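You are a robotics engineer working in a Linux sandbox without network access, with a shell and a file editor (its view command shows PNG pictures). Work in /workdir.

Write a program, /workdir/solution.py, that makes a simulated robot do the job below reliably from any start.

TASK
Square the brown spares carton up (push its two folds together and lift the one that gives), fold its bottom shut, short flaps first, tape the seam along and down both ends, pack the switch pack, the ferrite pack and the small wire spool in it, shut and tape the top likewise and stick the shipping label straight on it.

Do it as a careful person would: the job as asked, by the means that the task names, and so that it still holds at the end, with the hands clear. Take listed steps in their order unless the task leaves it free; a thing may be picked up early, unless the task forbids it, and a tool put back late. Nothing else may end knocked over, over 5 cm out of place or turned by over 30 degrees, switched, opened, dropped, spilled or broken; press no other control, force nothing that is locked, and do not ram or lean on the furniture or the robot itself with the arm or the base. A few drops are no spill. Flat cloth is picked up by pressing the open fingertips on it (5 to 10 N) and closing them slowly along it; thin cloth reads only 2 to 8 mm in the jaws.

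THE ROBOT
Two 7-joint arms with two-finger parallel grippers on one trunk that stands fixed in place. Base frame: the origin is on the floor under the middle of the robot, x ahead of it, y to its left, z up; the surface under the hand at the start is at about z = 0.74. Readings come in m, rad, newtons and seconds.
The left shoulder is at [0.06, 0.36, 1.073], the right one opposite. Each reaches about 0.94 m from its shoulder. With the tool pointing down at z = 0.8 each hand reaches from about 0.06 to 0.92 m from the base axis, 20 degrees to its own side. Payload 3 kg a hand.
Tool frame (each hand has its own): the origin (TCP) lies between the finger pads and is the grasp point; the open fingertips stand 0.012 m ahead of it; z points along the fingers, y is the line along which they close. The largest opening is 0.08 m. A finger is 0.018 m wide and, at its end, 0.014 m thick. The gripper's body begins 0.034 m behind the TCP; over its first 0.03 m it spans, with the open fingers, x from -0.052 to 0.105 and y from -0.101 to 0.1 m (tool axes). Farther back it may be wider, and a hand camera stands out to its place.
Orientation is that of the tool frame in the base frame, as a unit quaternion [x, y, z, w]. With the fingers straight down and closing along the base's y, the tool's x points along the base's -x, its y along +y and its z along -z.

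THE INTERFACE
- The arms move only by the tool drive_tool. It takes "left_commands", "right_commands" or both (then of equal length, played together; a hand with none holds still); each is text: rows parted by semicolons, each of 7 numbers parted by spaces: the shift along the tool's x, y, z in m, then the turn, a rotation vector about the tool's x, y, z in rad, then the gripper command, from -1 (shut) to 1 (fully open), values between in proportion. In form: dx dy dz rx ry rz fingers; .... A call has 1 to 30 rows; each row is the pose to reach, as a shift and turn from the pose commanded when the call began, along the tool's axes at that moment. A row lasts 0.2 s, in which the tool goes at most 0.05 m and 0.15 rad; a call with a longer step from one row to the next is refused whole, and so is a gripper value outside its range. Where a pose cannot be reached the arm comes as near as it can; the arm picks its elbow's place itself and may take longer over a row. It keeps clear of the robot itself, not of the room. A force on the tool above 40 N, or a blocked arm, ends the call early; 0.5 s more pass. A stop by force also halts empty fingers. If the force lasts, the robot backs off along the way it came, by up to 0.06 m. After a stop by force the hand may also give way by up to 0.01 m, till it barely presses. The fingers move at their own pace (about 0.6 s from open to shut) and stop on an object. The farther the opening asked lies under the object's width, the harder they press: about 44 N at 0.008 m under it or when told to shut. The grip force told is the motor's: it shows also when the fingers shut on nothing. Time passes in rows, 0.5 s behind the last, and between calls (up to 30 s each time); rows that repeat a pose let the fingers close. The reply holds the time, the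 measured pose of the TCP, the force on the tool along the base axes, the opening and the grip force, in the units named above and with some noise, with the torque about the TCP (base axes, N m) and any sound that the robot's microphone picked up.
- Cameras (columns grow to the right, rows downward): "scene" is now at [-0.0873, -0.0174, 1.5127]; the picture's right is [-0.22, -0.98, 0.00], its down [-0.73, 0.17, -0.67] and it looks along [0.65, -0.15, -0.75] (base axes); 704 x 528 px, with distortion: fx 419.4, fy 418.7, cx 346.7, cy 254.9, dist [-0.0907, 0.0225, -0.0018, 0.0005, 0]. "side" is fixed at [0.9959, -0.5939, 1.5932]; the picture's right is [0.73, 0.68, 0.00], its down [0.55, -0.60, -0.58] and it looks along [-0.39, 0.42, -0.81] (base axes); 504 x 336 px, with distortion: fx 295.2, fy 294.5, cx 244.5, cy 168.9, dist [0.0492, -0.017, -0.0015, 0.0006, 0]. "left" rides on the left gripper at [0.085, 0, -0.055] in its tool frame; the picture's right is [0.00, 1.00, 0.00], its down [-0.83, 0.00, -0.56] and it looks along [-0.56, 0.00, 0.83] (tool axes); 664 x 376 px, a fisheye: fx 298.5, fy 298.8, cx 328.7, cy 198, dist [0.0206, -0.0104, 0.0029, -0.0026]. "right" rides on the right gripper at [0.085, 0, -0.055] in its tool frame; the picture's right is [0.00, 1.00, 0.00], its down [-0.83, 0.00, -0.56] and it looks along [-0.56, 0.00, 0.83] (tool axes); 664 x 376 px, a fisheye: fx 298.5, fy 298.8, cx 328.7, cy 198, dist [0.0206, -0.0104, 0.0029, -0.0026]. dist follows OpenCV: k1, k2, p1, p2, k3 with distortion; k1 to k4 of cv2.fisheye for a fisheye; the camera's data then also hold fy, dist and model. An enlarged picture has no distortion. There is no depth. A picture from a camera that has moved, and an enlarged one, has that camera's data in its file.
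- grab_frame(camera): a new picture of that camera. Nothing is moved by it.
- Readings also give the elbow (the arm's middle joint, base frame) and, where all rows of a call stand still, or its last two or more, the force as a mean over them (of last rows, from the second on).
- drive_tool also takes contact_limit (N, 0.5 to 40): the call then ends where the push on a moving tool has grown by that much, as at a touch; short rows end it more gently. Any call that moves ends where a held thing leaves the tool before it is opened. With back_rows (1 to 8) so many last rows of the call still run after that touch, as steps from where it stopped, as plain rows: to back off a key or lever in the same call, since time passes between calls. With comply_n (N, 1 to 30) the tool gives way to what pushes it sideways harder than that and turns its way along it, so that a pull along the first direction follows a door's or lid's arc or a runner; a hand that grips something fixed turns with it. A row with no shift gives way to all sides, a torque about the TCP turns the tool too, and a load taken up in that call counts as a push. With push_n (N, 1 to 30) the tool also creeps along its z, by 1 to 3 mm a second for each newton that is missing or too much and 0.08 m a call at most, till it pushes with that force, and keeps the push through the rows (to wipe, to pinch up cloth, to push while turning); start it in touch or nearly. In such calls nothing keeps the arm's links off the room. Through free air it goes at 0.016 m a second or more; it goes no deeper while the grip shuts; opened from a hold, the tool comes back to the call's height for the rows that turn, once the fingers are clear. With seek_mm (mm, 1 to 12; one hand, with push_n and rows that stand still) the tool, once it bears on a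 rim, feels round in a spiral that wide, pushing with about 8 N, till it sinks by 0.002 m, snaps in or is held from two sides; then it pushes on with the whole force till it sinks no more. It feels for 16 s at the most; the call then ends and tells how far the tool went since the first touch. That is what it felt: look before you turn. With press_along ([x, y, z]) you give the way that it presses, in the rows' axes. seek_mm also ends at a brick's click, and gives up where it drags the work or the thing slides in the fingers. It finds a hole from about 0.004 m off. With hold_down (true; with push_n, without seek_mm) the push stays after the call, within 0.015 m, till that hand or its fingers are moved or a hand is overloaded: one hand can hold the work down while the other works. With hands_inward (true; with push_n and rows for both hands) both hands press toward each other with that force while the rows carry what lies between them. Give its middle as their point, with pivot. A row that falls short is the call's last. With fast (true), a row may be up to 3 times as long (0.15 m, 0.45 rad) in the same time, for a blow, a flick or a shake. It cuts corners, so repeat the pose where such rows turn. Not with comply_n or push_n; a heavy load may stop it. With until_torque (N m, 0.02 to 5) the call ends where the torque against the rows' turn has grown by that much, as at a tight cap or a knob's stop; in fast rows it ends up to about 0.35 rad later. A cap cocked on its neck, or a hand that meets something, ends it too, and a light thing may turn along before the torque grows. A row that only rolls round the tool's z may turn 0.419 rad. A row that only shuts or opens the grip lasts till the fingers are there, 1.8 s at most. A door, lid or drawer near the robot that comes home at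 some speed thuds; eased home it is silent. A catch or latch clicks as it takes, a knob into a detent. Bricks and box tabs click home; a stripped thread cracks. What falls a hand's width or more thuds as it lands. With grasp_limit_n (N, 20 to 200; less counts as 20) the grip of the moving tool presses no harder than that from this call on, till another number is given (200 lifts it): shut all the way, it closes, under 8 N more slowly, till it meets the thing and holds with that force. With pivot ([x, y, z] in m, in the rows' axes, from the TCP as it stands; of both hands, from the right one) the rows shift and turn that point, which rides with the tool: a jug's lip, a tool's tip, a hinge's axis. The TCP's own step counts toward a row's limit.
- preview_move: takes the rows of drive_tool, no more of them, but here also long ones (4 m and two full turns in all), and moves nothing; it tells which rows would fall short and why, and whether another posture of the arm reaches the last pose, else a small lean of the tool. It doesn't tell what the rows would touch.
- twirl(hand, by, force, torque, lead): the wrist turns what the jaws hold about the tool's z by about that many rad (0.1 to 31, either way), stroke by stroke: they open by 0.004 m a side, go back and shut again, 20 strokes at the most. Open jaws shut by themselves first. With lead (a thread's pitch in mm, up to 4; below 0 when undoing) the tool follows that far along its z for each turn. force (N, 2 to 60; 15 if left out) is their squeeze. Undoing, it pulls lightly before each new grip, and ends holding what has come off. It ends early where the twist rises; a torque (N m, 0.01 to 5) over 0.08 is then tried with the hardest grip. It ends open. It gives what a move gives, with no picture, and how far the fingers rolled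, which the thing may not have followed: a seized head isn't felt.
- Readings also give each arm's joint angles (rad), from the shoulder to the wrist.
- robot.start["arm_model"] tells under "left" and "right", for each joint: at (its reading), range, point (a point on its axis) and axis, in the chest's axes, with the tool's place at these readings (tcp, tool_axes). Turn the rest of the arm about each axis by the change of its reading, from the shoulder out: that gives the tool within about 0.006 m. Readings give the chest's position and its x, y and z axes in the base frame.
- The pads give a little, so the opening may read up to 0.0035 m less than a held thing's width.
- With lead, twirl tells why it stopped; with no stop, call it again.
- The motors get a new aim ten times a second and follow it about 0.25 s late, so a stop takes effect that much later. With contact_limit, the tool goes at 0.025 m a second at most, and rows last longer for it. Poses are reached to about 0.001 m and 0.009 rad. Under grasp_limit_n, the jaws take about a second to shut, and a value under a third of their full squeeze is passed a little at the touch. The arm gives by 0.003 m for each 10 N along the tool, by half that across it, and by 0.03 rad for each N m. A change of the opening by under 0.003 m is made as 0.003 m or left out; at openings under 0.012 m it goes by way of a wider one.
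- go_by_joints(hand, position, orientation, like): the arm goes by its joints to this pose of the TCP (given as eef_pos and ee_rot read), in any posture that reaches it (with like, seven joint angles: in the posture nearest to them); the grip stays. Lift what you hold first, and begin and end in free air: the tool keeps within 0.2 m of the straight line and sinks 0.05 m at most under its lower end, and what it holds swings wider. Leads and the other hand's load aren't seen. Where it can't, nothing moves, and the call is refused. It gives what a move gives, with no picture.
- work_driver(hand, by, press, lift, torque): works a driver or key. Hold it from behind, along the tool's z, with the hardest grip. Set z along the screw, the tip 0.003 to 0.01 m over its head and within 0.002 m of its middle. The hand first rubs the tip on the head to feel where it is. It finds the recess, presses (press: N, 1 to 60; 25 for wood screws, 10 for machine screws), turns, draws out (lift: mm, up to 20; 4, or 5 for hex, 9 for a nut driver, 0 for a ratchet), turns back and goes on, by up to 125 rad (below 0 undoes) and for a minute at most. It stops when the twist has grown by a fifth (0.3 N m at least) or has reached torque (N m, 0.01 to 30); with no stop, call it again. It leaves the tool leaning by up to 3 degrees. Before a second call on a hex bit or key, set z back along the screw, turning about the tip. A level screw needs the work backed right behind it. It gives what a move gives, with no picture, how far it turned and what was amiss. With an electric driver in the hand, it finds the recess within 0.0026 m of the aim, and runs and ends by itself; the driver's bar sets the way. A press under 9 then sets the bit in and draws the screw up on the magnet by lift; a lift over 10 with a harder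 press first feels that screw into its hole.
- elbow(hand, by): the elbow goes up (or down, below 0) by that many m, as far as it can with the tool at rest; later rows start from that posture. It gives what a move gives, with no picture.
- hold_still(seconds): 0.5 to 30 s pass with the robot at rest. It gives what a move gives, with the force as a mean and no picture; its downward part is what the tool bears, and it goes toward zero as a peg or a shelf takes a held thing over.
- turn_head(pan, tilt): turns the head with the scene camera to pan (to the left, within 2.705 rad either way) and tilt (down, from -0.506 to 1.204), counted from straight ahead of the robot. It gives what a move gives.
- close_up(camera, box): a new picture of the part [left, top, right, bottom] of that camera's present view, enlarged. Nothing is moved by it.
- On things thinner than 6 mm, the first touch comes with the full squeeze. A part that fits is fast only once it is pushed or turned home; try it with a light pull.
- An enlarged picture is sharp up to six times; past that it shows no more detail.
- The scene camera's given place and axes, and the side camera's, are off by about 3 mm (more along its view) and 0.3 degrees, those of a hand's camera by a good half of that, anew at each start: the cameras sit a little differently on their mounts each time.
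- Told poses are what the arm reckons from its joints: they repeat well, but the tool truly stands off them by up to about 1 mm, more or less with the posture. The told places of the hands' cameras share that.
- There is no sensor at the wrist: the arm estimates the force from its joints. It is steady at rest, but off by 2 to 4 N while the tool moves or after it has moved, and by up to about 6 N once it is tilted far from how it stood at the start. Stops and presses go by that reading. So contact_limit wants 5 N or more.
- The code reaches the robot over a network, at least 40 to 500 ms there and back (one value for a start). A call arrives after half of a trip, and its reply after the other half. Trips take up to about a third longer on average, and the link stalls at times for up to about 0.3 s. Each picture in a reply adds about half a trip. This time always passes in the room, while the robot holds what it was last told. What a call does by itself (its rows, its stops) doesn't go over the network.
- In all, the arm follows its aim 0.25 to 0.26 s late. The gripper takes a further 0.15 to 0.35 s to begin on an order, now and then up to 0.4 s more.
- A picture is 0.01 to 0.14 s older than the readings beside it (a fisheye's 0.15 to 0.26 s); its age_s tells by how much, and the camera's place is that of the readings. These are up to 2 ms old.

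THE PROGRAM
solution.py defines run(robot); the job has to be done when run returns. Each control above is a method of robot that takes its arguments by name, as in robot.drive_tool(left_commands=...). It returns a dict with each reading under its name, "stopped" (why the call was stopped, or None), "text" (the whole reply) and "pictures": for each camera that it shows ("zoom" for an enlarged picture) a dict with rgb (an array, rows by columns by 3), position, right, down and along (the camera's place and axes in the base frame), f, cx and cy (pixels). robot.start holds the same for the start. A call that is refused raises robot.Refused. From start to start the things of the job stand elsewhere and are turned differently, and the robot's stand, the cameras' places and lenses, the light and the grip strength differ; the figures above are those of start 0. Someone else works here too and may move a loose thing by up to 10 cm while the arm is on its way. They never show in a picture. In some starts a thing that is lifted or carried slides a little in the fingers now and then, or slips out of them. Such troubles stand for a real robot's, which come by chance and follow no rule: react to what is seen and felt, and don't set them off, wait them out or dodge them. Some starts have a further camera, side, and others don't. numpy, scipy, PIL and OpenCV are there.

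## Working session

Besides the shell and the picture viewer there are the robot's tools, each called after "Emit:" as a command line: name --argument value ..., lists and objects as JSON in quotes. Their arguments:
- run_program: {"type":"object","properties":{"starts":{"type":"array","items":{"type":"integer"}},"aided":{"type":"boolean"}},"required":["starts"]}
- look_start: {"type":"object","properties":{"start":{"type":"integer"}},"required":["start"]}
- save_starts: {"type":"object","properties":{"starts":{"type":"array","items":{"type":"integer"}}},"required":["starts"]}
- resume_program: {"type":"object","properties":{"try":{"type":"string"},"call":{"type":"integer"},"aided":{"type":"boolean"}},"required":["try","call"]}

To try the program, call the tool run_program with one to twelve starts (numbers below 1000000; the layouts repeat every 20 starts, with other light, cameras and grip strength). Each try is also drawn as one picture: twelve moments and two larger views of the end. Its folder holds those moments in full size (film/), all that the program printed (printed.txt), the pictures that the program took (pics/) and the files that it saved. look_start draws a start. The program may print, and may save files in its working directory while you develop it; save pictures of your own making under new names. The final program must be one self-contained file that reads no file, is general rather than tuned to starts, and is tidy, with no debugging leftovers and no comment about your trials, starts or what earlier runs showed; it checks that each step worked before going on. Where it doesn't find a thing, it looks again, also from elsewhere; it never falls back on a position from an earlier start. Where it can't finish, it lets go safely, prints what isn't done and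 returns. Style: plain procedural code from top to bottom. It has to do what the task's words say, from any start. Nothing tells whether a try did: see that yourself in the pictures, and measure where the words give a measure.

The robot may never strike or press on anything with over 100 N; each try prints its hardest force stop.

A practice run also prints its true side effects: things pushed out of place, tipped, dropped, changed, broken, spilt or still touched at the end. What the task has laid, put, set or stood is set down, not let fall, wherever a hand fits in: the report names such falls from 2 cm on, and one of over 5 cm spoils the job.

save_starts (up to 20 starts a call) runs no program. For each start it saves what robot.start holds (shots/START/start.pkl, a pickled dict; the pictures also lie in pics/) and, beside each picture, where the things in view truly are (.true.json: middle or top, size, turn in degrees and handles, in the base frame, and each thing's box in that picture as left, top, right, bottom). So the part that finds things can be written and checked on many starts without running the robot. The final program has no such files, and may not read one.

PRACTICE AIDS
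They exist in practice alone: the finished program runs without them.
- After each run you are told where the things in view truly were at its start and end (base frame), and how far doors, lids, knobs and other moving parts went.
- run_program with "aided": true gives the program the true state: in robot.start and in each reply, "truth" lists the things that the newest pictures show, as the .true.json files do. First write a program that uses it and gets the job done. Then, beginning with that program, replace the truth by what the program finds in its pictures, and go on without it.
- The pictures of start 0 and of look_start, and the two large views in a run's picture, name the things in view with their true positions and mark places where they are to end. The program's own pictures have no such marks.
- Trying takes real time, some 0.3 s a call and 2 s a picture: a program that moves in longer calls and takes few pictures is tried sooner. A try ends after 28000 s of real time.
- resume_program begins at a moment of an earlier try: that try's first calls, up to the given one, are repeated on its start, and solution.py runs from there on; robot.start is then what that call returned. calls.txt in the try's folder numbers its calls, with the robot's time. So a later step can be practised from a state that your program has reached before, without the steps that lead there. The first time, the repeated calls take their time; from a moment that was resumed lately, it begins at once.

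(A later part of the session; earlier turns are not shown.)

```bash
cd /workdir/dev && sed -n 330,800p p3_job.py
```

```text
def see_gun_in_hand(roll=0):
    tilt, depth = see_handle()
    note('handle %.1f %.4f' % (tilt, depth), False)
    state['gun grasp'] = gun_grasp(roll, depth, tilt)


def put_gun_back():
    """Draws the gun clear of the carton and lays it where it was first taken."""
    if abs(aim('right')[1][2, 2]) < 0.7:
        point, axes = state['gun grasp']
        u, _, height = (aim('right')[0] + aim('right')[1] @ axes.T @ (ROLLER - point) - box['foot']) @ box['axes']
        if height < box['rim'] + 0.05:
            out = shifted(aim('right'), box['axes'][:, 0] * np.sign(u) * 0.02 * (height < box['rim']))
            move('right', out, up(out, box['rim'] + 0.05 - height), step=0.015)
        see_gun_in_hand()
        move('right', gun_at(0.55 - box['foot'][0], box['top'] - box['rim'] + 0.06, 0, -0.12), step=0.04)
    home = gun_on_table(room['gun home'], FLAT_GUN)
    move('right', up(home, 0.2), up(home, 0.025), step=0.04)
    move('right', up(home, -0.001), contact_limit=8)
    release('right', 0.1)
    move('right', up(home, 0.12))
    room['tape gun'], lies['tape gun'] = room.pop('gun home'), FLAT_GUN


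def turn_gun_over():
    """The left hand holds the hanging gun by the end of its handle and twirls it, till the right can take it anew."""
    def hanging(roll):
        axes = np.stack([-Z, X, -Y], 1) @ rot(X, roll)
        return vec(0.45, 0, 1.15) - axes @ vec(0, -0.017, 0), axes

    def by_end(twirl, height=0.0):
        return vec(0.45, 0, 1.293 + height), lean(rot(Z, twirl) @ Y)

    roll = lies['tape gun']['roll']
    clear_away('left')
    lift_gun(lambda: [with_gun(*hanging(roll))])
    move('right', shifted(with_gun(*hanging(roll)), -0.25 * Y), with_gun(*hanging(roll)), step=0.03)
    see_gun_in_hand(roll)
    move('right', with_gun(*hanging(roll)), step=0.02)
    twirls = [np.linspace(0, end, 7) for end in (roll, roll - 360 * np.sign(roll))]
    twirl = min(twirls, key=lambda angles: plan({'left': [by_end(a) for a in angles]}, alone=True)[0])
    bring({'left': [shifted(by_end(0, 0.06), 0.15 * Y)] + [by_end(a) for a in twirl]}, {'left': 0.6})
    move('left', by_end(0, 0.06), by_end(0, 0.035))
    come_to('left', by_end(0))
    take_hold('left', 'tape gun', 0.018, 0.037)
    release('right', 0.6)
    move('right', back(aim('right'), 0.14), step=0.025)
    move('left', *[by_end(a) for a in twirl])
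    state['gun grasp'] = gun_grasp(0, -0.0124)
    move('right', back(with_gun(*hanging(0)), 0.14), back(with_gun(*hanging(0)), 0.045))
    come_to('right', with_gun(*hanging(0)))
    take_hold('right', 'tape gun', 0.018, 0.026)
    release('left', 0.6)
    move('left', up(aim('left'), 0.06), shifted(aim('left'), vec(0, 0.2, 0.06)))


def recover_gun():
    """Finds the gun where it has fallen, and lays it back as it lay."""
    guess = (room['gun home'] + room['tape gun']) / 2 + vec(0, 0.08, 0)
    find('tape gun', [(form, guess) for form in FORMS['tape gun']], 0.3, range(-180, 180, 10))
    if lies['tape gun'] is FLAT_GUN:
        lift_gun(lambda: [gun_on_table(room['gun home'], FLAT_GUN)])
    else:
        turn_gun_over()
    put_gun_back()


# ---------------------------------------------------------------- taping

def roll_along(pose_at, normal, stations, newtons):
    """Rolls from station to station on a face, pressing in at each till the tape is heard to come; gives the last depth."""
    move('right', pose_at(stations[0], 0.009), step=0.01)
    free, gap = force('right'), 0.001
    for station in stations:
        state['heard'] = ''
        while True:
            move('right', pose_at(station, gap), step=0.007)
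            pressed = (force('right') - free) @ normal
            note('roll %.3f %.3f %.1f %s' % (station, gap, pressed, state['heard']), False)
            if pressed > newtons + (0 if 'rip' in state['heard'] else 3) or gap < -0.012:
                break
            gap -= 0.002
    return gap


def lay_tape():
    """Sticks the tape up the far end wall, along the seam and down the near wall, and cuts it."""
    def upright():
        return [gun_at(0.6 - box['foot'][0], 0.07, 0, -0.12), gun_at(END + 0.015, 0.04, -15)]

    def on_top(u, gap):
        return gun_at(u, top + gap, np.interp(u, [-0.1, 0, 0.1], [30, 0, -10]))

    top, along = SKIN + 0.012, box['axes'][:, 0]
    lift_gun(lambda: upright() + [gun_at(END, -0.05, -15), on_top(0.1, 0), on_top(0, 0), on_top(-0.1, 0), gun_at(-END - 0.01, 0, 52),
                                  gun_at(-END, -0.05, 52), gun_at(-END - 0.03, -0.05, 35), gun_at(-END - 0.03, 0.04, 30),
                                  gun_at(0.55 - box['foot'][0], 0.07, 0, -0.12), gun_on_table(room['tape gun'], FLAT_GUN)])
    move('right', *upright(), step=0.03)
    see_gun_in_hand()
    bear_down('left', 14)
    note('gun upright')
    move('right', gun_at(END + 0.015, 0.02, -15))
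    gap = roll_along(lambda height, gap: gun_at(END + gap, height, -15), along, (-0.05, -0.032, -0.013), 5.5)
    move('right', gun_at(END + gap, top + 0.01, -15), on_top(0.1, 0.014), step=0.008)
    gap = roll_along(on_top, Z, (0.1, 0.05), 7)
    move('left', up(aim('left'), 0.015), step=0.008)
    move('left', holder(-0.04, 0.06, 0.015), holder(-0.04, 0.06, 0.002), step=0.015)
    bear_down('left', 14)
    move('right', on_top(0, gap), on_top(-0.1, gap), step=0.007)
    note('along')
    move('right', gun_at(-0.108, top + gap, 35), gun_at(-END - 0.004, 0.017, 45), gun_at(-END - 0.009, 0, 52), step=0.008)
    gap = roll_along(lambda height, gap: gun_at(-END - gap, height, 52), -along, (-0.014, -0.032, -0.05), 5.5)
    state['heard'] = ''
    for tilt in (46, 42, 38, 34, 30):
        move('right', gun_at(-END - gap - 0.001, -0.05, tilt), step=0.005)
        note('cut %d %s' % (tilt, state['heard']), False)
        if 'snap' in state['heard']:
            break
    move('right', gun_at(-END - 0.02, -0.05, tilt), step=0.008)
    note('taped')


def shut():
    """Folds the upper flaps shut, short ones first, and tapes them."""
    if 'gun home' in room:
        recover_gun()
    if state['try']:
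        see_standing(others=[[0, 0, -54, -54], [48, 48, -54, -54], [88, 88, 49, -54], [88, 88, 49, 49], [88] * 4])
        if min(box['flaps']) > 80 and tape_is_whole():
            return
    box['top'] = box['rim'] + FLAP
    if max(box['flaps'][2:]) < 20:
        spread_long_flaps()
        crease_short_flaps()
    fold_long_flaps()
    lay_tape()
    put_gun_back()
    move('left', up(aim('left'), 0.02), shifted(aim('left'), box['axes'] @ vec(0, 0.05, 0.1)))
    check(tape_is_whole(), 'the tape has a gap')


# ---------------------------------------------------------------- turning it over and packing

def turn_over():
    """Rolls the carton upright between the fingertips of both hands, with a new hold half way."""
    def at(hand, angle, height, lift, gap):
        out = SIDE[hand] * Y
        axes = lean(out, 78.001 + 24 * angle / 180)
        edge = np.sign(-axes[:, 0] @ out) * 0.0088
        point = vec(-0.04, 0, height - TALL / 2) + out * (HALF_WIDTH + SKIN + gap) - axes @ vec(edge, 0, 0.012)
        point += edge * unit(axes[:, 0] - out * (axes[:, 0] @ out))
        s, c = sincos(angle)
        middle = (abs(s) * (HALF_LENGTH + SKIN) + abs(c) * TALL / 2 + lift) * Z
        return placed((rot(Y, angle) @ point + middle, rot(Y, angle) @ axes))

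    if box['rim'] == HIGH_RIM:
        if state['try']:
            see_standing()
        high, low, squeeze = 0.15, 0.088, -0.003
        first = together(at, *[(angle, high, 0.015, squeeze) for angle in range(0, 91, 10)])
        second = together(at, *[(angle, low, 0.015, squeeze) for angle in range(90, 181, 10)])
        leaving = together(at, (180, low, 0, 0.01), (180, low, 0.03, 0.04), (180, low, 0.15, 0.06))
        bring(joined(together(at, (0, high, 0.1, 0.05), (0, high, 0, 0.04)), first, second, leaving), {'left': 1, 'right': 1})
        go(together(at, (0, high, 0, 0.04), (0, high, 0, 0.012)), step=0.03)
        go(together(at, (0, high, 0, squeeze)), step=0.005)
        note('squeezed')
        go(first, step=0.025)
        go(together(at, (90, high, -0.001, squeeze)), step=0.006)
        note('on end')
        go(together(at, (90, high, 0, 0.008), (90, low, 0, 0.008)), step=0.012)
        go(together(at, (90, low, 0, squeeze)), step=0.005)
        go(second, step=0.025)
        go(together(at, (180, low, -0.001, squeeze)), step=0.006)
        box.update(rim=LOW_RIM, top=TALL, shear=180 - box['shear'], flaps=[0] * 4)
        go(leaving, step=0.02, slack=0.1)
    see_standing()
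    spread_long_flaps()


GOODS = ('switch pack', 'ferrite pack', 'small wire spool')
HAND_POINTS = np.array([(x, y, -0.034) for x in (-0.02, 0.02) for y in np.linspace(-0.1, 0.1, 11)]
                       + [(0.105, 0, -0.055), (-0.052, 0, -0.05)])


def grasp_of(name, turn, leaning):
    x, y, own = room[name]
    return vec(x, y, TABLE + lies[name]['size'][2] + (0.002 if 'pack' in name else -0.002)), lean(rot(Z, own + turn) @ X, leaning)


def way_out(name, turn):
    """The least shift of a thing over the table after which the feeder and the carton leave the hand room to take it."""
    point, axes = grasp_of(name, turn, 0)
    others = [room[other][:2] for other in GOODS if other != name and other in room and other not in box['goods']]
    for length, direction in itertools.product(np.arange(0, 0.2, 0.01), range(0, 360, 30)):
        by = length * rot(Z, direction) @ X
        points = point + by + HAND_POINTS @ axes.T
        feeder = (points - vec(*room['shipping label'][:2], TABLE)) @ rot(Z, room['shipping label'][2]) - 0.01 * X
        carton = (points - box['foot']) @ box['axes']
        blocked = (abs(feeder) < (0.07, 0.07, 0.082)).all(1) | (abs(carton[:, :2]) < (0.125, 0.148)).all(1)
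        crowded = any(np.linalg.norm((point + by)[:2] - other) < min(0.09, np.linalg.norm(point[:2] - other)) for other in others)
        if not blocked.any() and not crowded and (point + by)[0] >= min(point[0], room['start'][0] - 0.11):
            return by
    return 0 * X


def slot_for(name):
    """A pack goes to the emptier end of the carton, the spool onto a pack that lies flat."""
    packs = [(not flat, along) for other, (along, flat) in box['goods'].items() if 'pack' in other]
    if 'pack' not in name:
        return min(packs, key=lambda pack: pack[0])[1]
    return (0.101 - FORMS[name][0]['size'][0] / 2) * (-1 if packs and packs[0][1] > 0 else 1)


def find_goods(name):
    x, y, _ = room['start']
    if 'shipping label' not in room:
        find('shipping label', [(FORMS['shipping label'][0], vec(x + 0.1, y + 0.33, 0))], 0.2, range(-45, 46, 15))
    if state['try']:
        find(name, [(form, vec(x, y + 0.18, 0)) for form in FORMS[name]], 0.34, range(0, 180, 15))
    else:
        find(name, [(form, vec(x, y + 0.26, 0)) for form in FORMS[name][:2]], 0.22, range(0, 180, 15))


def pack(name):
    """Takes a thing from the table and sets it down in the carton, unless it has fallen in already."""
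    def inside(leaning):
        return placed((vec(along, 0, height + leaning / 3000), lean(-np.sign(along) * X, leaning)))

    def way(turn, leaning):
        grasp = grasp_of(name, turn, leaning)
        return [up(grasp, 0.12), grasp, up(grasp, 0.16), up(inside(leaning), 0.21 - height), inside(leaning)]

    def cost(hand, turn, leaning):
        return (plan({hand: way(turn, leaning)}, alone=True)[0] + 0.3 * (hand == 'right') + leaning / 50
                + 20 * np.linalg.norm(way_out(name, turn)))

    if state['try']:
        see_standing()
        if see_inside(name) is not None:
            box['goods'][name] = see_inside(name), False
            return
    find_goods(name)
    along, height = slot_for(name), 0.068 if 'pack' in name else 0.073
    turns = range(0, 360, 60 if lies[name] is FORMS['small wire spool'][0] else 180)
    hand, turn, leaning = min(itertools.product(HANDS, turns, (0, 15) if along > 0 else (0,)), key=lambda option: cost(*option))
    clear_away(OTHER[hand])
    opening = (lies[name]['size'][1] + 0.016) / 0.04 - 1
    bring({hand: way(turn, leaning)}, {hand: opening})
    see_near(name, hand)
    by = way_out(name, turn)
    if by.any():
        draw_clear(name, hand, by + 0.01 * unit(by))
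        bring({hand: way(turn, leaning)}, {hand: opening})
    hover(name, hand, lambda: grasp_of(name, turn, leaning))
    check(np.linalg.norm(way_out(name, turn)) < 0.015, 'the hand has no room at the %s' % name)
    poses, size = way(turn, leaning), lies[name]['size']
    move(hand, up(poses[1], 0.025), step=0.02)
    come_to(hand, poses[1])
    take_hold(hand, name, size[1] - 0.006, size[1] + 0.003, 20)
    note('gripped')
    move(hand, up(poses[1], 0.02), step=0.01)
    move(hand, *poses[2:4])
    move(hand, up(poses[4], 0.04), step=0.03)
    move(hand, poses[4], contact_limit=12)
    note('inside')
    release(hand, opening)
    move(hand, poses[3])
    see_standing()
    check(see_inside(name) is not None, 'the %s does not show in the carton' % name)
    box['goods'][name] = along, size[2] < 0.04


def draw_clear(name, hand, by):
    """Slides a thing by that much; the hand reaches in aslant where the thing lies close to the carton."""
    top = vec(*room[name][:2], TABLE + lies[name]['size'][2])
    local = (top - box['foot']) @ box['axes']
    out = box['axes'] @ (np.sign(local[1]) * Y if abs(local[1]) - 0.08 > abs(local[0]) - 0.11 else np.sign(local[0]) * X)
    if abs(local[0]) < 0.2 and abs(local[1]) < 0.2:
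        axes = lean(-out, 55, out)
    else:
        axes = min((lean(unit(side * by)) for side in (1, -1)), key=lambda a: np.linalg.norm(a - aim(hand)[1]))
    slide(hand, top, axes, -0.6, by)
    room[name] = room[name] + by


# ---------------------------------------------------------------- labelling

LABEL_LANE = 0.037  # from the seam to the middle of the left flap


def label_pinch(origin, axes, along, height, pitch):
    """The pose with the fingertips at that place of a label's own axes, pointing along it and down by pitch."""
    hand_axes = axes @ rot(Y, pitch - 90) @ lean(Y, state['label lean'])
    return origin + axes @ vec(along, 0, height) - 0.012 * hand_axes[:, 2], hand_axes


def on_feeder(*values):
    x, y, turn = room['shipping label']
    return label_pinch(vec(x, y, TABLE + 0.075), rot(Z, turn), *values)


def on_carton(*values):
    return label_pinch(on_box(0, LABEL_LANE, LOW_RIM + SKIN), box['axes'], *values)


def lay_label():
    """Peels the label off the feeder by its free end, sets its far end on the carton and lowers the rest after it."""
    def way(leaning):
        state['label lean'] = leaning
        return {'left': [on_feeder(-0.06, 0.12, 50), on_feeder(-0.06, 0.009, 38), on_feeder(-0.033, 0.009, 38),
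                         on_feeder(-0.024, 0.04, 45), on_feeder(-0.024, 0.14, 55), on_carton(0.002, 0.11, 60),
                         on_carton(-0.028, 0.024, 55), on_carton(-0.076, 0.08, 55)]}

    clear_away('right')
    leaning, = easiest(way, [(0,), (-20,), (20,)])
    bring(way(leaning), {'left': 0})
    see_near('shipping label', 'left')
    poses = way(leaning)['left']
    move('left', up(poses[1], 0.04), poses[1], step=0.03)
    move('left', poses[2], step=0.01)
    set_grips({'left': -1}, grasp_limit_n=20)
    note('label pinched')
    move('left', poses[3], up(poses[3], 0.03), step=0.008)
    move('left', *poses[4:6], step=0.03)
    note('label over carton', zoom=True)
    move('left', on_carton(0.002, 0.08, 60), step=0.015)
    move('left', on_carton(0.002, 0.072, 60), on_carton(-0.012, 0.055, 60), on_carton(-0.024, 0.036, 58), poses[6], step=0.005)
    set_grips({'left': -0.5})
    move('left', on_carton(-0.056, 0.03, 55), step=0.005)
    move('left', poses[7], step=0.02)


def see_stuck_label():
    """Looks down on the shut carton; gives the label's place and turn if it lies on top."""
    see_standing(doubt=(3, 2, 2, 2, 2))
    guess = np.r_[on_box(0, LABEL_LANE, 0)[:2], bearing(box['axes'][:, 0])]
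    values, match, _ = look_for([(FORMS['stuck label'][0], guess)], vec(0.02, 0.02, 10), HANDS, 0.06, range(-30, 31, 10), 0.7)
    return values if match > 0.5 else None


def stick_label():
    """Lays the label on the top and smooths it from its middle outward, by opening the jaws as they press on it."""
    def lanes(hand):
        middle, across = vec(*label[:2], TABLE + LOW_RIM + SKIN + 0.012), rot(Z, label[2]) @ Y
        return [(middle + off * across, lean(SIDE[hand] * across)) for off in (0.009, -0.009, 0.026, -0.026)]

    label = see_stuck_label() if state['try'] else None
    if label is None:
        lay_label()
        label = see_stuck_label()
        check(label is not None, 'the label does not show on the carton')
    hand = min(HANDS, key=lambda hand: plan({hand: lanes(hand)}, alone=True)[0])
    clear_away(OTHER[hand])
    bring({hand: [up(lanes(hand)[0], 0.05)] + lanes(hand)}, {hand: -1})
    for lane in lanes(hand):
        move(hand, up(lane, 0.012), grip=-1, step=0.015)
        move(hand, up(lane, 0.001), step=0.005)
        for opening in (-1, 0, 1):
            play({hand: [aim(hand)] * 5}, {hand: opening}, push_n=6)
        note('smoothed', False)
        move(hand, up(aim(hand), 0.012), step=0.01)
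    label = see_stuck_label()
    check(label is not None and abs(wrap(label[2] - bearing(box['axes'][:, 0]), 180)) < 8, 'the label is not straight')


# ---------------------------------------------------------------- the job

def let_go():
    """Lays down what the hands still hold, frees them and takes them out of the way."""
    call('hold_still', seconds=1)
    state['aim'] = {hand: pose_of(hand) for hand in HANDS}
    for hand in ('right', 'left'):
        name, source = state['held'].pop(hand, (None, None))
        if name and reading(hand, 'width') > 0.0015:
            if name == 'tape gun' and hand == 'right' and abs(state['gun grasp'][1][2, 2] + 1) < 0.2:
                put_gun_back()
                continue
            move(hand, aloft(aim(hand)), aloft(source), up(source, 0.03), step=0.03, slack=0.1)
            move(hand, source, contact_limit=8)
        release(hand, min(1, (reading(hand, 'width') + 0.016) / 0.04 - 1))
        move(hand, up(back(aim(hand), 0.05), 0.01), step=0.015, slack=0.1)
    box['top'] = max(box['top'], (box['rim'] + FLAP) * (box['top'] > 0.05))
    clear_away(*HANDS)


def attempt(step, *arguments):
    """Runs a step, and after a trouble frees the hands and runs it anew; tells whether it has worked."""
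    for state['try'] in range(4):
        try:
            if state['try']:
                let_go()
            step(*arguments)
            return True
        except (RuntimeError, ValueError) as trouble:
            note('TROUBLE %s' % trouble)
            print('Trouble: %s.' % trouble)
    return False


STEPS = [('finding the carton and the tape gun', survey), ('squaring the carton up', set_up),
         ('shutting and taping the bottom', shut), ('turning the carton over', turn_over),
         *[('packing the ' + name, pack, name) for name in GOODS],
         ('shutting and taping the top', shut), ('sticking the label on', stick_label)]


def run(robot):
    state.update(robot=robot, reply=robot.start, heard='', held={}, grip=dict.fromkeys(HANDS, 1))
    state.update(aim={hand: pose_of(hand) for hand in HANDS}, limits=np.array(robot.start['arm_model']['left']['range']))
    for number, (_, *step) in enumerate(STEPS):
        if not attempt(*step):
            print('Not done: %s.' % '; '.join(what for what, *_ in STEPS[number:]))
            break
    attempt(let_go)
```

```bash
cd /workdir/dev && cat dbg.py r1.py aided.py ../mk2.sh ../tl.sh t33.py t32.py sheet.py vutil.py dry2.py
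```

```text
# ---- dev only: logging and resuming
import pickle, time
np.set_printoptions(precision=4, suppress=True, linewidth=170)
_print=print
def print(*a,**k):
    if D.get('dry'): return _print(*a,**k)
    with open('log.txt','a') as f: _print(*a,**k,file=f)
RESUME=None; D={'n':0,'log':{},'T':{}}
_call=call
def form_name(f):
    if f is LYING: return ('lying',0)
    if f is STANDING: return ('standing',0)
    return [(n,i) for n in FORMS for i,g in enumerate(FORMS[n]) if g is f][0]
def keep():
    D['log'][D['n']]=pickle.dumps(({k:v for k,v in state.items() if k not in('robot','reply','pictures')},room,box,{n:form_name(f) for n,f in lies.items()}))
    if not D.get('dry'): pickle.dump((D['n'],D['log'][D['n']]),open('states2.pkl','ab'))
def call(name,**k):
    keep()
    r=_call(name,**k); D['n']+=1; keep()
    if name!='grab_frame': D['T']={}
    D['T'].update({t['name']:t for t in r.get('truth',[])})
    extra=[l[:250] for l in r['text'].split('\n') if l and not l.startswith(('clock','left_','right_','chest','head pan','stops so far')) and 'as much as was asked' not in l and 'joints allow' not in l]
    if extra and name not in('grab_frame','close_up'): print('   >>#%d'%D['n'],extra)
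    if not D.get('dry'): open('joints.txt','a').write(repr((D['n'],name,state['reply']['clock'],state['reply']['left_joint angles'],state['reply']['right_joint angles']))+'\n')
    return r
_plan=plan
def plan(goals,alone=False):
    r=_plan(goals,alone)
    if not alone:
        import inspect; who=inspect.stack()[2].function; e=inspect.stack()[1].function=='easiest'
        if not e: D.setdefault('costs',[]).append((who,r[0],sum(v is not None for v in r[1].values())))
        if r[0]>0.3 or e: print('  plan%s %s %.2f'%('?'*e,who,r[0]),'' if e else {h[0]:None if q is None else q.round(2) for h,q in r[1].items() if h in goals})
    return r
def note(tag,look=True,zoom=False):
    r=state['reply']; s=''
    if tag.startswith('TROUBLE'):
        import traceback; print('  '+' < '.join('%s:%d'%(f.name,f.lineno) for f in traceback.extract_tb(__import__('sys').exc_info()[2])[::-1] if f.name not in('check','play','go','move','attempt','g'))); _print(tag[:110],'#%d'%D['n'])
    if not look and not tag.startswith(('smoothed',)): return print('  #%d'%D['n'],tag)
    if look and not D.get('dry'):
        g=call('grab_frame',camera='scene'); T={t['name']:t for t in g.get('truth',[])}; c=T.get('brown spares carton')
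        s=str(c and (c['centre'],c['yaw'],c['tilt']))+' '+' '.join('%s=%.0f'%(''.join(w[0] for w in n[20:].replace(' flap','').split()),t['now']) for n,t in sorted(T.items()) if 'now' in t and 'carton' in n)
        if zoom: shot('side' if 'side' in D['cams'] else 'scene',on_box(0.05,0,box['rim']),60)
    f=lambda h:'%s %s w%.4f'%(np.array(r[h+'_eef_pos']),np.array(r[h+'_ft_force']),r[h+'_width'])
    print('#%d %s t=%.0f L'%(D['n'],tag,r['clock']),f('left'),'R',f('right'),s)
def shot(cam,P,half):
    pic=call('grab_frame',camera=cam)['pictures'][cam]; u,v=proj(pic,P)[0]; H,W=pic['rgb'].shape[:2]
    return call('close_up',camera=cam,box=[int(max(0,u-half)),int(max(0,v-half)),int(min(W,u+half)),int(min(H,v+half))])
def begin(robot):
    state.update(robot=robot,reply=robot.start,heard='',held={},limits=np.array(LIMITS)); state['try']=0
    state['aim']={h:pose_of(h) for h in HANDS}; state['grip']={h:1 for h in HANDS}; D['cams']=list(robot.start['pictures']) if 'pictures' in robot.start else []
    if RESUME:
        import os
        d='/workdir/runs/%s/'%RESUME[0]; D['n']=RESUME[1]; st={}
        if os.path.exists(d+'states2.pkl'):
            f=open(d+'states2.pkl','rb')
            try:
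                while 1: n,v=pickle.load(f); st[n]=v
            except EOFError: pass
        else: st=pickle.load(open(d+'states.pkl','rb'))
        for n in sorted(st):
            if n<RESUME[1]: pickle.dump((n,st[n]),open('states2.pkl','ab'))
        a,b,c,*l=pickle.loads(st[RESUME[1]]); state.update(a); room.update(b); box.update(c)
        for n,(k,i) in (l[0] if l else {}).items(): lies[n]=LYING if k=='lying' else STANDING if k=='standing' else FORMS[k][i]
        if not l:
            room['start']=vec(*room['start'][:2],TABLE); box['goods']={}; lies.update({n:FORMS[n][0] for n in FORMS if n in room}); lies['carton']=LYING
LIMITS=[[-2.86234, 2.86234], [-1.72788, 1.72788], [-2.86234, 2.86234], [0.10472, 3.03687], [-2.86234, 2.86234], [-0.57596, 3.12414], [-3.64774, 2.07694]]

def true_values(form):
    T=D['T']; C='brown spares carton'; n=form_name(form)[0]
    try:
        if form is LYING: c=T[C]; return vec(*c['centre'][:2],c['yaw']+90,T[C+' left wall']['now'])
        if form is STANDING:
            w=T.get(C+' left wall') or T[C+' right wall']; sh=w['now']; c=T[C]; e='bottom' if box['rim']>0.1 else 'top'
            yaw=bearing(box['axes'][:,0]); yaw+=wrap(c['yaw']-yaw,180); s,k=sincos(sh if e=='bottom' else 180-sh)
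            o=vec(*c['centre'])+rot(Z,yaw)@vec(0.075*k,0.075*s+SKIN,0)
            return vec(*o[:2],yaw,sh if e=='bottom' else 180-sh,*[T.get('%s %s %s flap'%(C,w,e),{}).get('now',np.nan) for w in (('left','right') if e=='bottom' else ('right','left'))+('back','front')])
        t=T['red '+n if 'gun' in n else 'shipping label' if 'label' in n else n]
        return vec(*t['centre'][:2],t['yaw']+90*('label' in n))
    except KeyError: return None
def trace(pictures,fits):
    values,match,form=fits[-1]; n,i=form_name(form); t=true_values(form); s=''
    if t is not None:
        e=values-t; e[:2]*=1000; e[2]=0 if 'spool' in n else wrap(e[2],180); s='ERR '+' '.join('%.1f'%v for v in e)
    rest=' '.join('%s%d:%.2f'%(form_name(f)[0][0],form_name(f)[1],q) for _,q,f in fits[-2:-4:-1])
    print('  see#%d %s/%d %s q%.2f'%(D['n'],n,i,''.join(p['name'][0] for p in pictures),match),'(%.3f %.3f)'%tuple(values[:2]),' '.join('%.0f'%v for v in values[2:]),s,'['+rest+']' if rest else '')
    D.setdefault('looks',[]).append(dict(n=D['n'],name=n,form=i,cams=[p['name'] for p in pictures],pos=[p['position'] for p in pictures],values=values,match=match,truth=t,rim=box.get('rim'),T=D['T'],box=dict(box)))
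    pickle.dump(D['looks'],open('looks.pkl','wb'))


def logged(f):
    def g(*a):
        print('== %s %s #%d t=%.0f'%(f.__name__,a[0] if a and isinstance(a[0],str) else '',D['n'],state['reply']['clock'])); return f(*a)
    g.__name__=f.__name__; return g
for _n in 'make_room push_folds stand_up square_up spread_long_flaps crease_short_flaps fold_long_flaps lay_tape put_gun_back recover_gun turn_gun_over let_go lay_label draw_clear'.split(): globals()[_n]=logged(globals()[_n])
FIRST,LAST=0,99
def before(): pass
def run(robot):
    begin(robot)
    try:
        before()
        for i,(what,f,*a) in list(enumerate(STEPS))[FIRST:LAST]:
            print('STEP',i,what,'#%d'%D['n'])
            if not attempt(f,*a): _print('GAVE UP at',i,what); break
        attempt(let_go); note('end')
    except Exception as e:
        import traceback; print(traceback.format_exc()[-900:]); _print('CRASH',repr(e)[:200]); note('fail')


# ---- dev only
def proj(pic,P):
    P=np.atleast_2d(P)-pic['position']
    c=np.stack([P@pic['right'],P@pic['down'],P@pic['along']],-1)
    fx=pic['f']; fy=pic.get('fy',fx); d=pic.get('dist')
    if pic.get('model')=='fisheye':
        r=np.hypot(c[...,0],c[...,1])+1e-12; t=np.arctan2(r,c[...,2])
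        td=t*(1+d[0]*t**2+d[1]*t**4+d[2]*t**6+d[3]*t**8)
        x,y=c[...,0]/r*td,c[...,1]/r*td
    else:
        x,y=c[...,0]/c[...,2],c[...,1]/c[...,2]
        if d is not None:
            r2=x*x+y*y; k=1+d[0]*r2+d[1]*r2**2+d[4]*r2**3
            x,y=x*k+2*d[2]*x*y+d[3]*(r2+2*x*x), y*k+d[2]*(r2+2*y*y)+2*d[3]*x*y
    return np.stack([pic['cx']+fx*x,pic['cy']+fy*y],-1)
#!/bin/bash
# mk2.sh exp.py ["python tail"]
cd /workdir; cat dev/p1_motion.py dev/p2_vision.py dev/p3_job.py dev/aided.py dev/dbg.py dev/$1 > solution.py
echo "$2" >> solution.py
python3 -c "import ast;ast.parse(open('solution.py').read())"
#!/bin/bash
# tl.sh run n : tail of a dev log
grep -v "^  File\|^    [a-z~ ]\|^  ~\|^Trace" /workdir/runs/$1/log.txt | cut -c1-${3:-215} | tail -${2:-14}
from t32 import *
import re
def states(run):
    st={}; f=open('/workdir/runs/%s/states2.pkl'%run,'rb')
    try:
        while 1: n,v=pickle.load(f); st[n]=v
    except EOFError: return st
if __name__=='__main__':
  for s in (20,25,26,28,29,33,38):
    run='067_start%d'%s; j=J(run); L=open('/workdir/runs/%s/log.txt'%run).read()
    m=re.search(r'#(\d+) along',L); n=int(m.group(1)) if m else 152
    a,b,c,l=pickle.loads(states(run)[n]); box.update(c)
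    B=(arm_balls('left',np.array(j[n][3])[None])[0]-box['foot'])@box['axes']; g=B[:,1]-BALLS[:,4]
    print(s,box['foot'][:2],round(bearing(box['axes'][:,0])),j[n][3],' '.join('%d:%.3f'%(k,g[BALLS[:,0]==k].min()) for k in range(2,8)),B[BALLS[:,0]<7][g[BALLS[:,0]<7].argmin()].round(2),re.findall(r'plan fold_long_flaps (\S+)',L))
from vutil import *
def J(run): return {l[0]:l for l in map(eval,open('/workdir/runs/%s/joints.txt'%run))}
if __name__=='__main__':
  for run,ns in (('067_start38',range(114,120)),('067_start33',range(103,110)),('067_start20',range(113,120))):
    j=J(run)
    for n in ns:
        T=link_frames('right',np.array(j[n][4])[None])[0,7]; print(run[4:],n,j[n][1][:6],j[n][2],T[:3,3],T[:3,2].round(3))
from util import *
# usage: sheet.py glob cols scale
fs=[]
for g in sys.argv[3:]: fs+=sorted(glob.glob(g))
ims=[]
for f in fs:
    i=cv2.imread(f)[:,:,::-1].copy(); cv2.putText(i,os.path.basename(f)[:-4],(5,22),0,0.8,(255,255,0),2); ims.append(i)
sheet(ims,int(sys.argv[1]),'/workdir/pics/a.png',float(sys.argv[2]))
import sys,json,time,pickle,glob,numpy as np,cv2
from util import loadpic,starttruth,sheet,proj
exec(open('/workdir/dev/p1_motion.py').read()+open('/workdir/dev/p2_vision.py').read())
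np.set_printoptions(precision=4,suppress=True,linewidth=170)
def lp(f):
    p=loadpic(f); p['name']=f[:-4].split('_')[-1]; p['log']=np.log(cv2.GaussianBlur(p['rgb'].astype(np.float32),(0,0),0.7)+8); return p
def draw(p,slabs,crop=True,size=300):
    im=p['rgb'].copy(); _,P,n=outline(slabs,edge_marks(slabs),p['position']); m=proj(p,P); k=1
    if crop:
        H,W=im.shape[:2]; lo=np.clip(m.min(0)-15,0,[W-20,H-20]).astype(int); hi=np.clip(m.max(0)+15,lo+20,[W,H]).astype(int); k=size/(hi-lo).max(); im=cv2.resize(im[lo[1]:hi[1],lo[0]:hi[0]],None,fx=k,fy=k,interpolation=cv2.INTER_CUBIC); m=(m-lo+0.5)*k-0.5
    for u,v in m: cv2.circle(im,(int(round(u)),int(round(v))),1,(0,255,0),-1)
    return im
# kinematic dry run of the whole job over the saved layouts
import sys,pickle,numpy as np,json,glob,time,inspect
from util import starttruth
def load(files=('p1_motion.py','p2_vision.py','p3_job.py','aided.py','dbg.py','r1.py')):
    ns={}; exec('\n'.join(open('/workdir/dev/'+f).read() for f in files),ns); ns['D']['dry']=1; return ns
SKIP=('drive_tool','call','play','go','move','<lambda>','set_grips','bear_down','rise','bring','easiest','come_to','release','take_hold','g')
def caller():
    f=sys._getframe(2); n=[]
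    while f: n.append(f.f_code.co_name); f=f.f_back
    return [x for x in n if x not in SKIP][0][:9]+('/b' if 'bring' in n else '')
class Fake:
    Refused=KeyboardInterrupt
    def __init__(s,ns,i):
        s.ns=ns; s.start=pickle.load(open(f'/workdir/shots/{i}/start.pkl','rb')); s.t=0; s.log=[]; s.jumps=0
        s.q={h:np.array(s.start[h+'_joint angles'])[None] for h in ns['HANDS']}; s.cmd={h:s.pose(h) for h in s.q}
    def pose(s,h): T=s.ns['link_frames'](h,s.q[h])[0,7]; return T[:3,3],T[:3,:3]
    def reply(s):
        r={'text':'','stopped':None,'clock':s.t}
        for h in s.q:
            p,R=s.cmd[h]; r.update({h+'_eef_pos':list(p),h+'_ee_rot':list(s.ns['Rotation'].from_matrix(R).as_quat()),h+'_ft_force':[0,0,0],h+'_width':0.003,h+'_joint angles':list(s.q[h][0])})
        return r
    def drive_tool(s,**k):
        ns=s.ns; rows={h:np.array([[float(v) for v in r.split()] for r in k[h+'_commands'].split(';')]) for h in s.q if h+'_commands' in k}; c0=dict(s.cmd); lim=ns['state']['limits']; who=caller()
        for r in rows.values():
            d=np.diff(np.r_[np.zeros((1,7)),r],axis=0); assert np.linalg.norm(d[:,:3],axis=1).max()<0.05,who
        for i in range(len(r)):
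            for h,r in rows.items():
                p,R=c0[h]; prev=s.cmd[h][1]; s.cmd[h]=(p+R@r[i,:3],R@ns['Rotation'].from_rotvec(r[i,3:6]).as_matrix())
                assert np.linalg.norm(ns['turn_between'](prev,s.cmd[h][1]))<0.15,who
                q0=s.q[h]; s.q[h],e=ns['reach'](h,s.q[h],s.cmd[h],4); m=np.minimum(s.q[h]-lim[:,0],lim[:,1]-s.q[h])[0]; m[3]=min(m[3],s.q[h][0,3]-0.6)
                a,b=[ns['arm_balls'](x,s.q[x])[0] for x in s.q]; B=ns['BALLS'][:,4]; gap=(np.linalg.norm(a[:,None]-b,axis=-1)-B-B[:,None]).min()
                L=abs(ns['BALLS'][:,0]-3.5)<2; rg=(ns['room_gap']((a if h=='left' else b)[L])-B[L]).min()
                s.log.append((who,h,m.min(),m.argmin()+1,e[0],gap,rg,abs(s.q[h]-q0).max()))
        s.t+=0.2*len(r)+0.9; return s.reply()
    def go_by_joints(s,hand,position,orientation,like):
        s.cmd[hand]=(np.array(position),s.ns['Rotation'].from_quat(orientation).as_matrix()); s.q[hand]=s.ns['reach'](hand,np.array(like)[None],s.cmd[hand],8)[0]; s.t+=4; s.jumps+=1; return s.reply()
    def hold_still(s,**k): return s.reply()
    turn_head=hold_still
def one(i,verbose=False,last=99,extra=None):
    ns=load(); f=Fake(ns,i); T=starttruth(i); vec=ns['vec']; box,room=ns['box'],ns['room']
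    if not verbose: ns['print']=lambda *a:0
    ns['note']=lambda *a,**k:0; ns['begin'](f); c=T['brown spares carton']
    T.setdefault('red tape gun',{'centre':[c['centre'][0]+0.03,c['centre'][1]-0.39,0.769],'yaw':0})
    def find(name,choices,*a):
        t=T['brown spares carton'] if name=='carton' else T.get(name) or T['red '+name]
        room[name]=vec(*t['centre'][:2],t['yaw']+90,2) if name=='carton' else vec(*t['centre'][:2],t['yaw']+90*('label' in name)); ns['lies'][name]=choices[0][0]
    def look_for(choices,*a):
        form,g=choices[0]; g=np.array(g,float)
        return g,1,form
    def roll(at,n,st,F):
        for x in st: ns['move']('right',at(x,-0.004),step=0.007); f.t+=3
        return -0.004
    sl=ns['slide']
    def slide(hand,top,axes,opening,by):
        sl(hand,top,axes,opening,by)
        if top[2]<0.76: box['foot']=box['foot']+by
    def check(ok,t):
        if not ok and 'jaws' not in t: print('CHECK',t)
    tw=ns['tape_is_whole']
    ns.update(find=find,look_for=look_for,see_handle=lambda:(0,-0.0124),roll_along=roll,slide=slide,check=check,see_inside=lambda n:0,tint_at=lambda p,c,P:np.zeros(P.shape[:-1]))
    ns['state']['pictures']=[0,0]
    for what,step,*a in ns['STEPS'][:last]: step(*a)
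    ns['let_go']()
    if extra: extra(ns,f)
    bad={}
    for who,h,m,j,e,gap,rg,dq in f.log:
        for on,key,v,fn in ((m<0.1,h[0]+str(j),m,min),(e>0.002,'miss'+h[0],e,max),(gap<0.025,'gap',gap,min),(rg<0.005,'room'+h[0],rg,min),(dq>0.55,'dq'+h[0],dq,max)):
            if on: k=who+':'+key; bad[k]=fn(bad.get(k,v),v)
    print(i,c['centre'][:2],'t=%.0f'%f.t,' '.join('%s=%.1f%s'%(w[:9],c,'*'*n) for w,c,n in ns['D']['costs'] if c>0.7 and w!='g'),'jumps',f.jumps,'\n    ',' '.join('%s=%.3f'%kv for kv in bad.items()),flush=True)
if __name__=='__main__':
    for i in sys.argv[1:]: one(int(i),len(sys.argv)==2)
```

```bash
cd /workdir && ls; ls runs 2>/dev/null | tail -30; cat last.sh
```

```text
dev
last.sh
mk.sh
mk2.sh
pics
runs
shots
solution.py
start0
tl.sh
056_start16
057_start1
057_start12
057_start2
057_start8
058_start8
059_start21
059_start32
060_start21
061_start0
061_start21
061_start32
061_start36
062_start21
062_start32
062_start36
063_start21
063_start32
063_start36
064_start36
065_start36
066_start36
067_start20
067_start23
067_start25
067_start26
067_start28
067_start29
067_start33
067_start38
#!/bin/bash
ls -d /workdir/runs/* | tail -1
```

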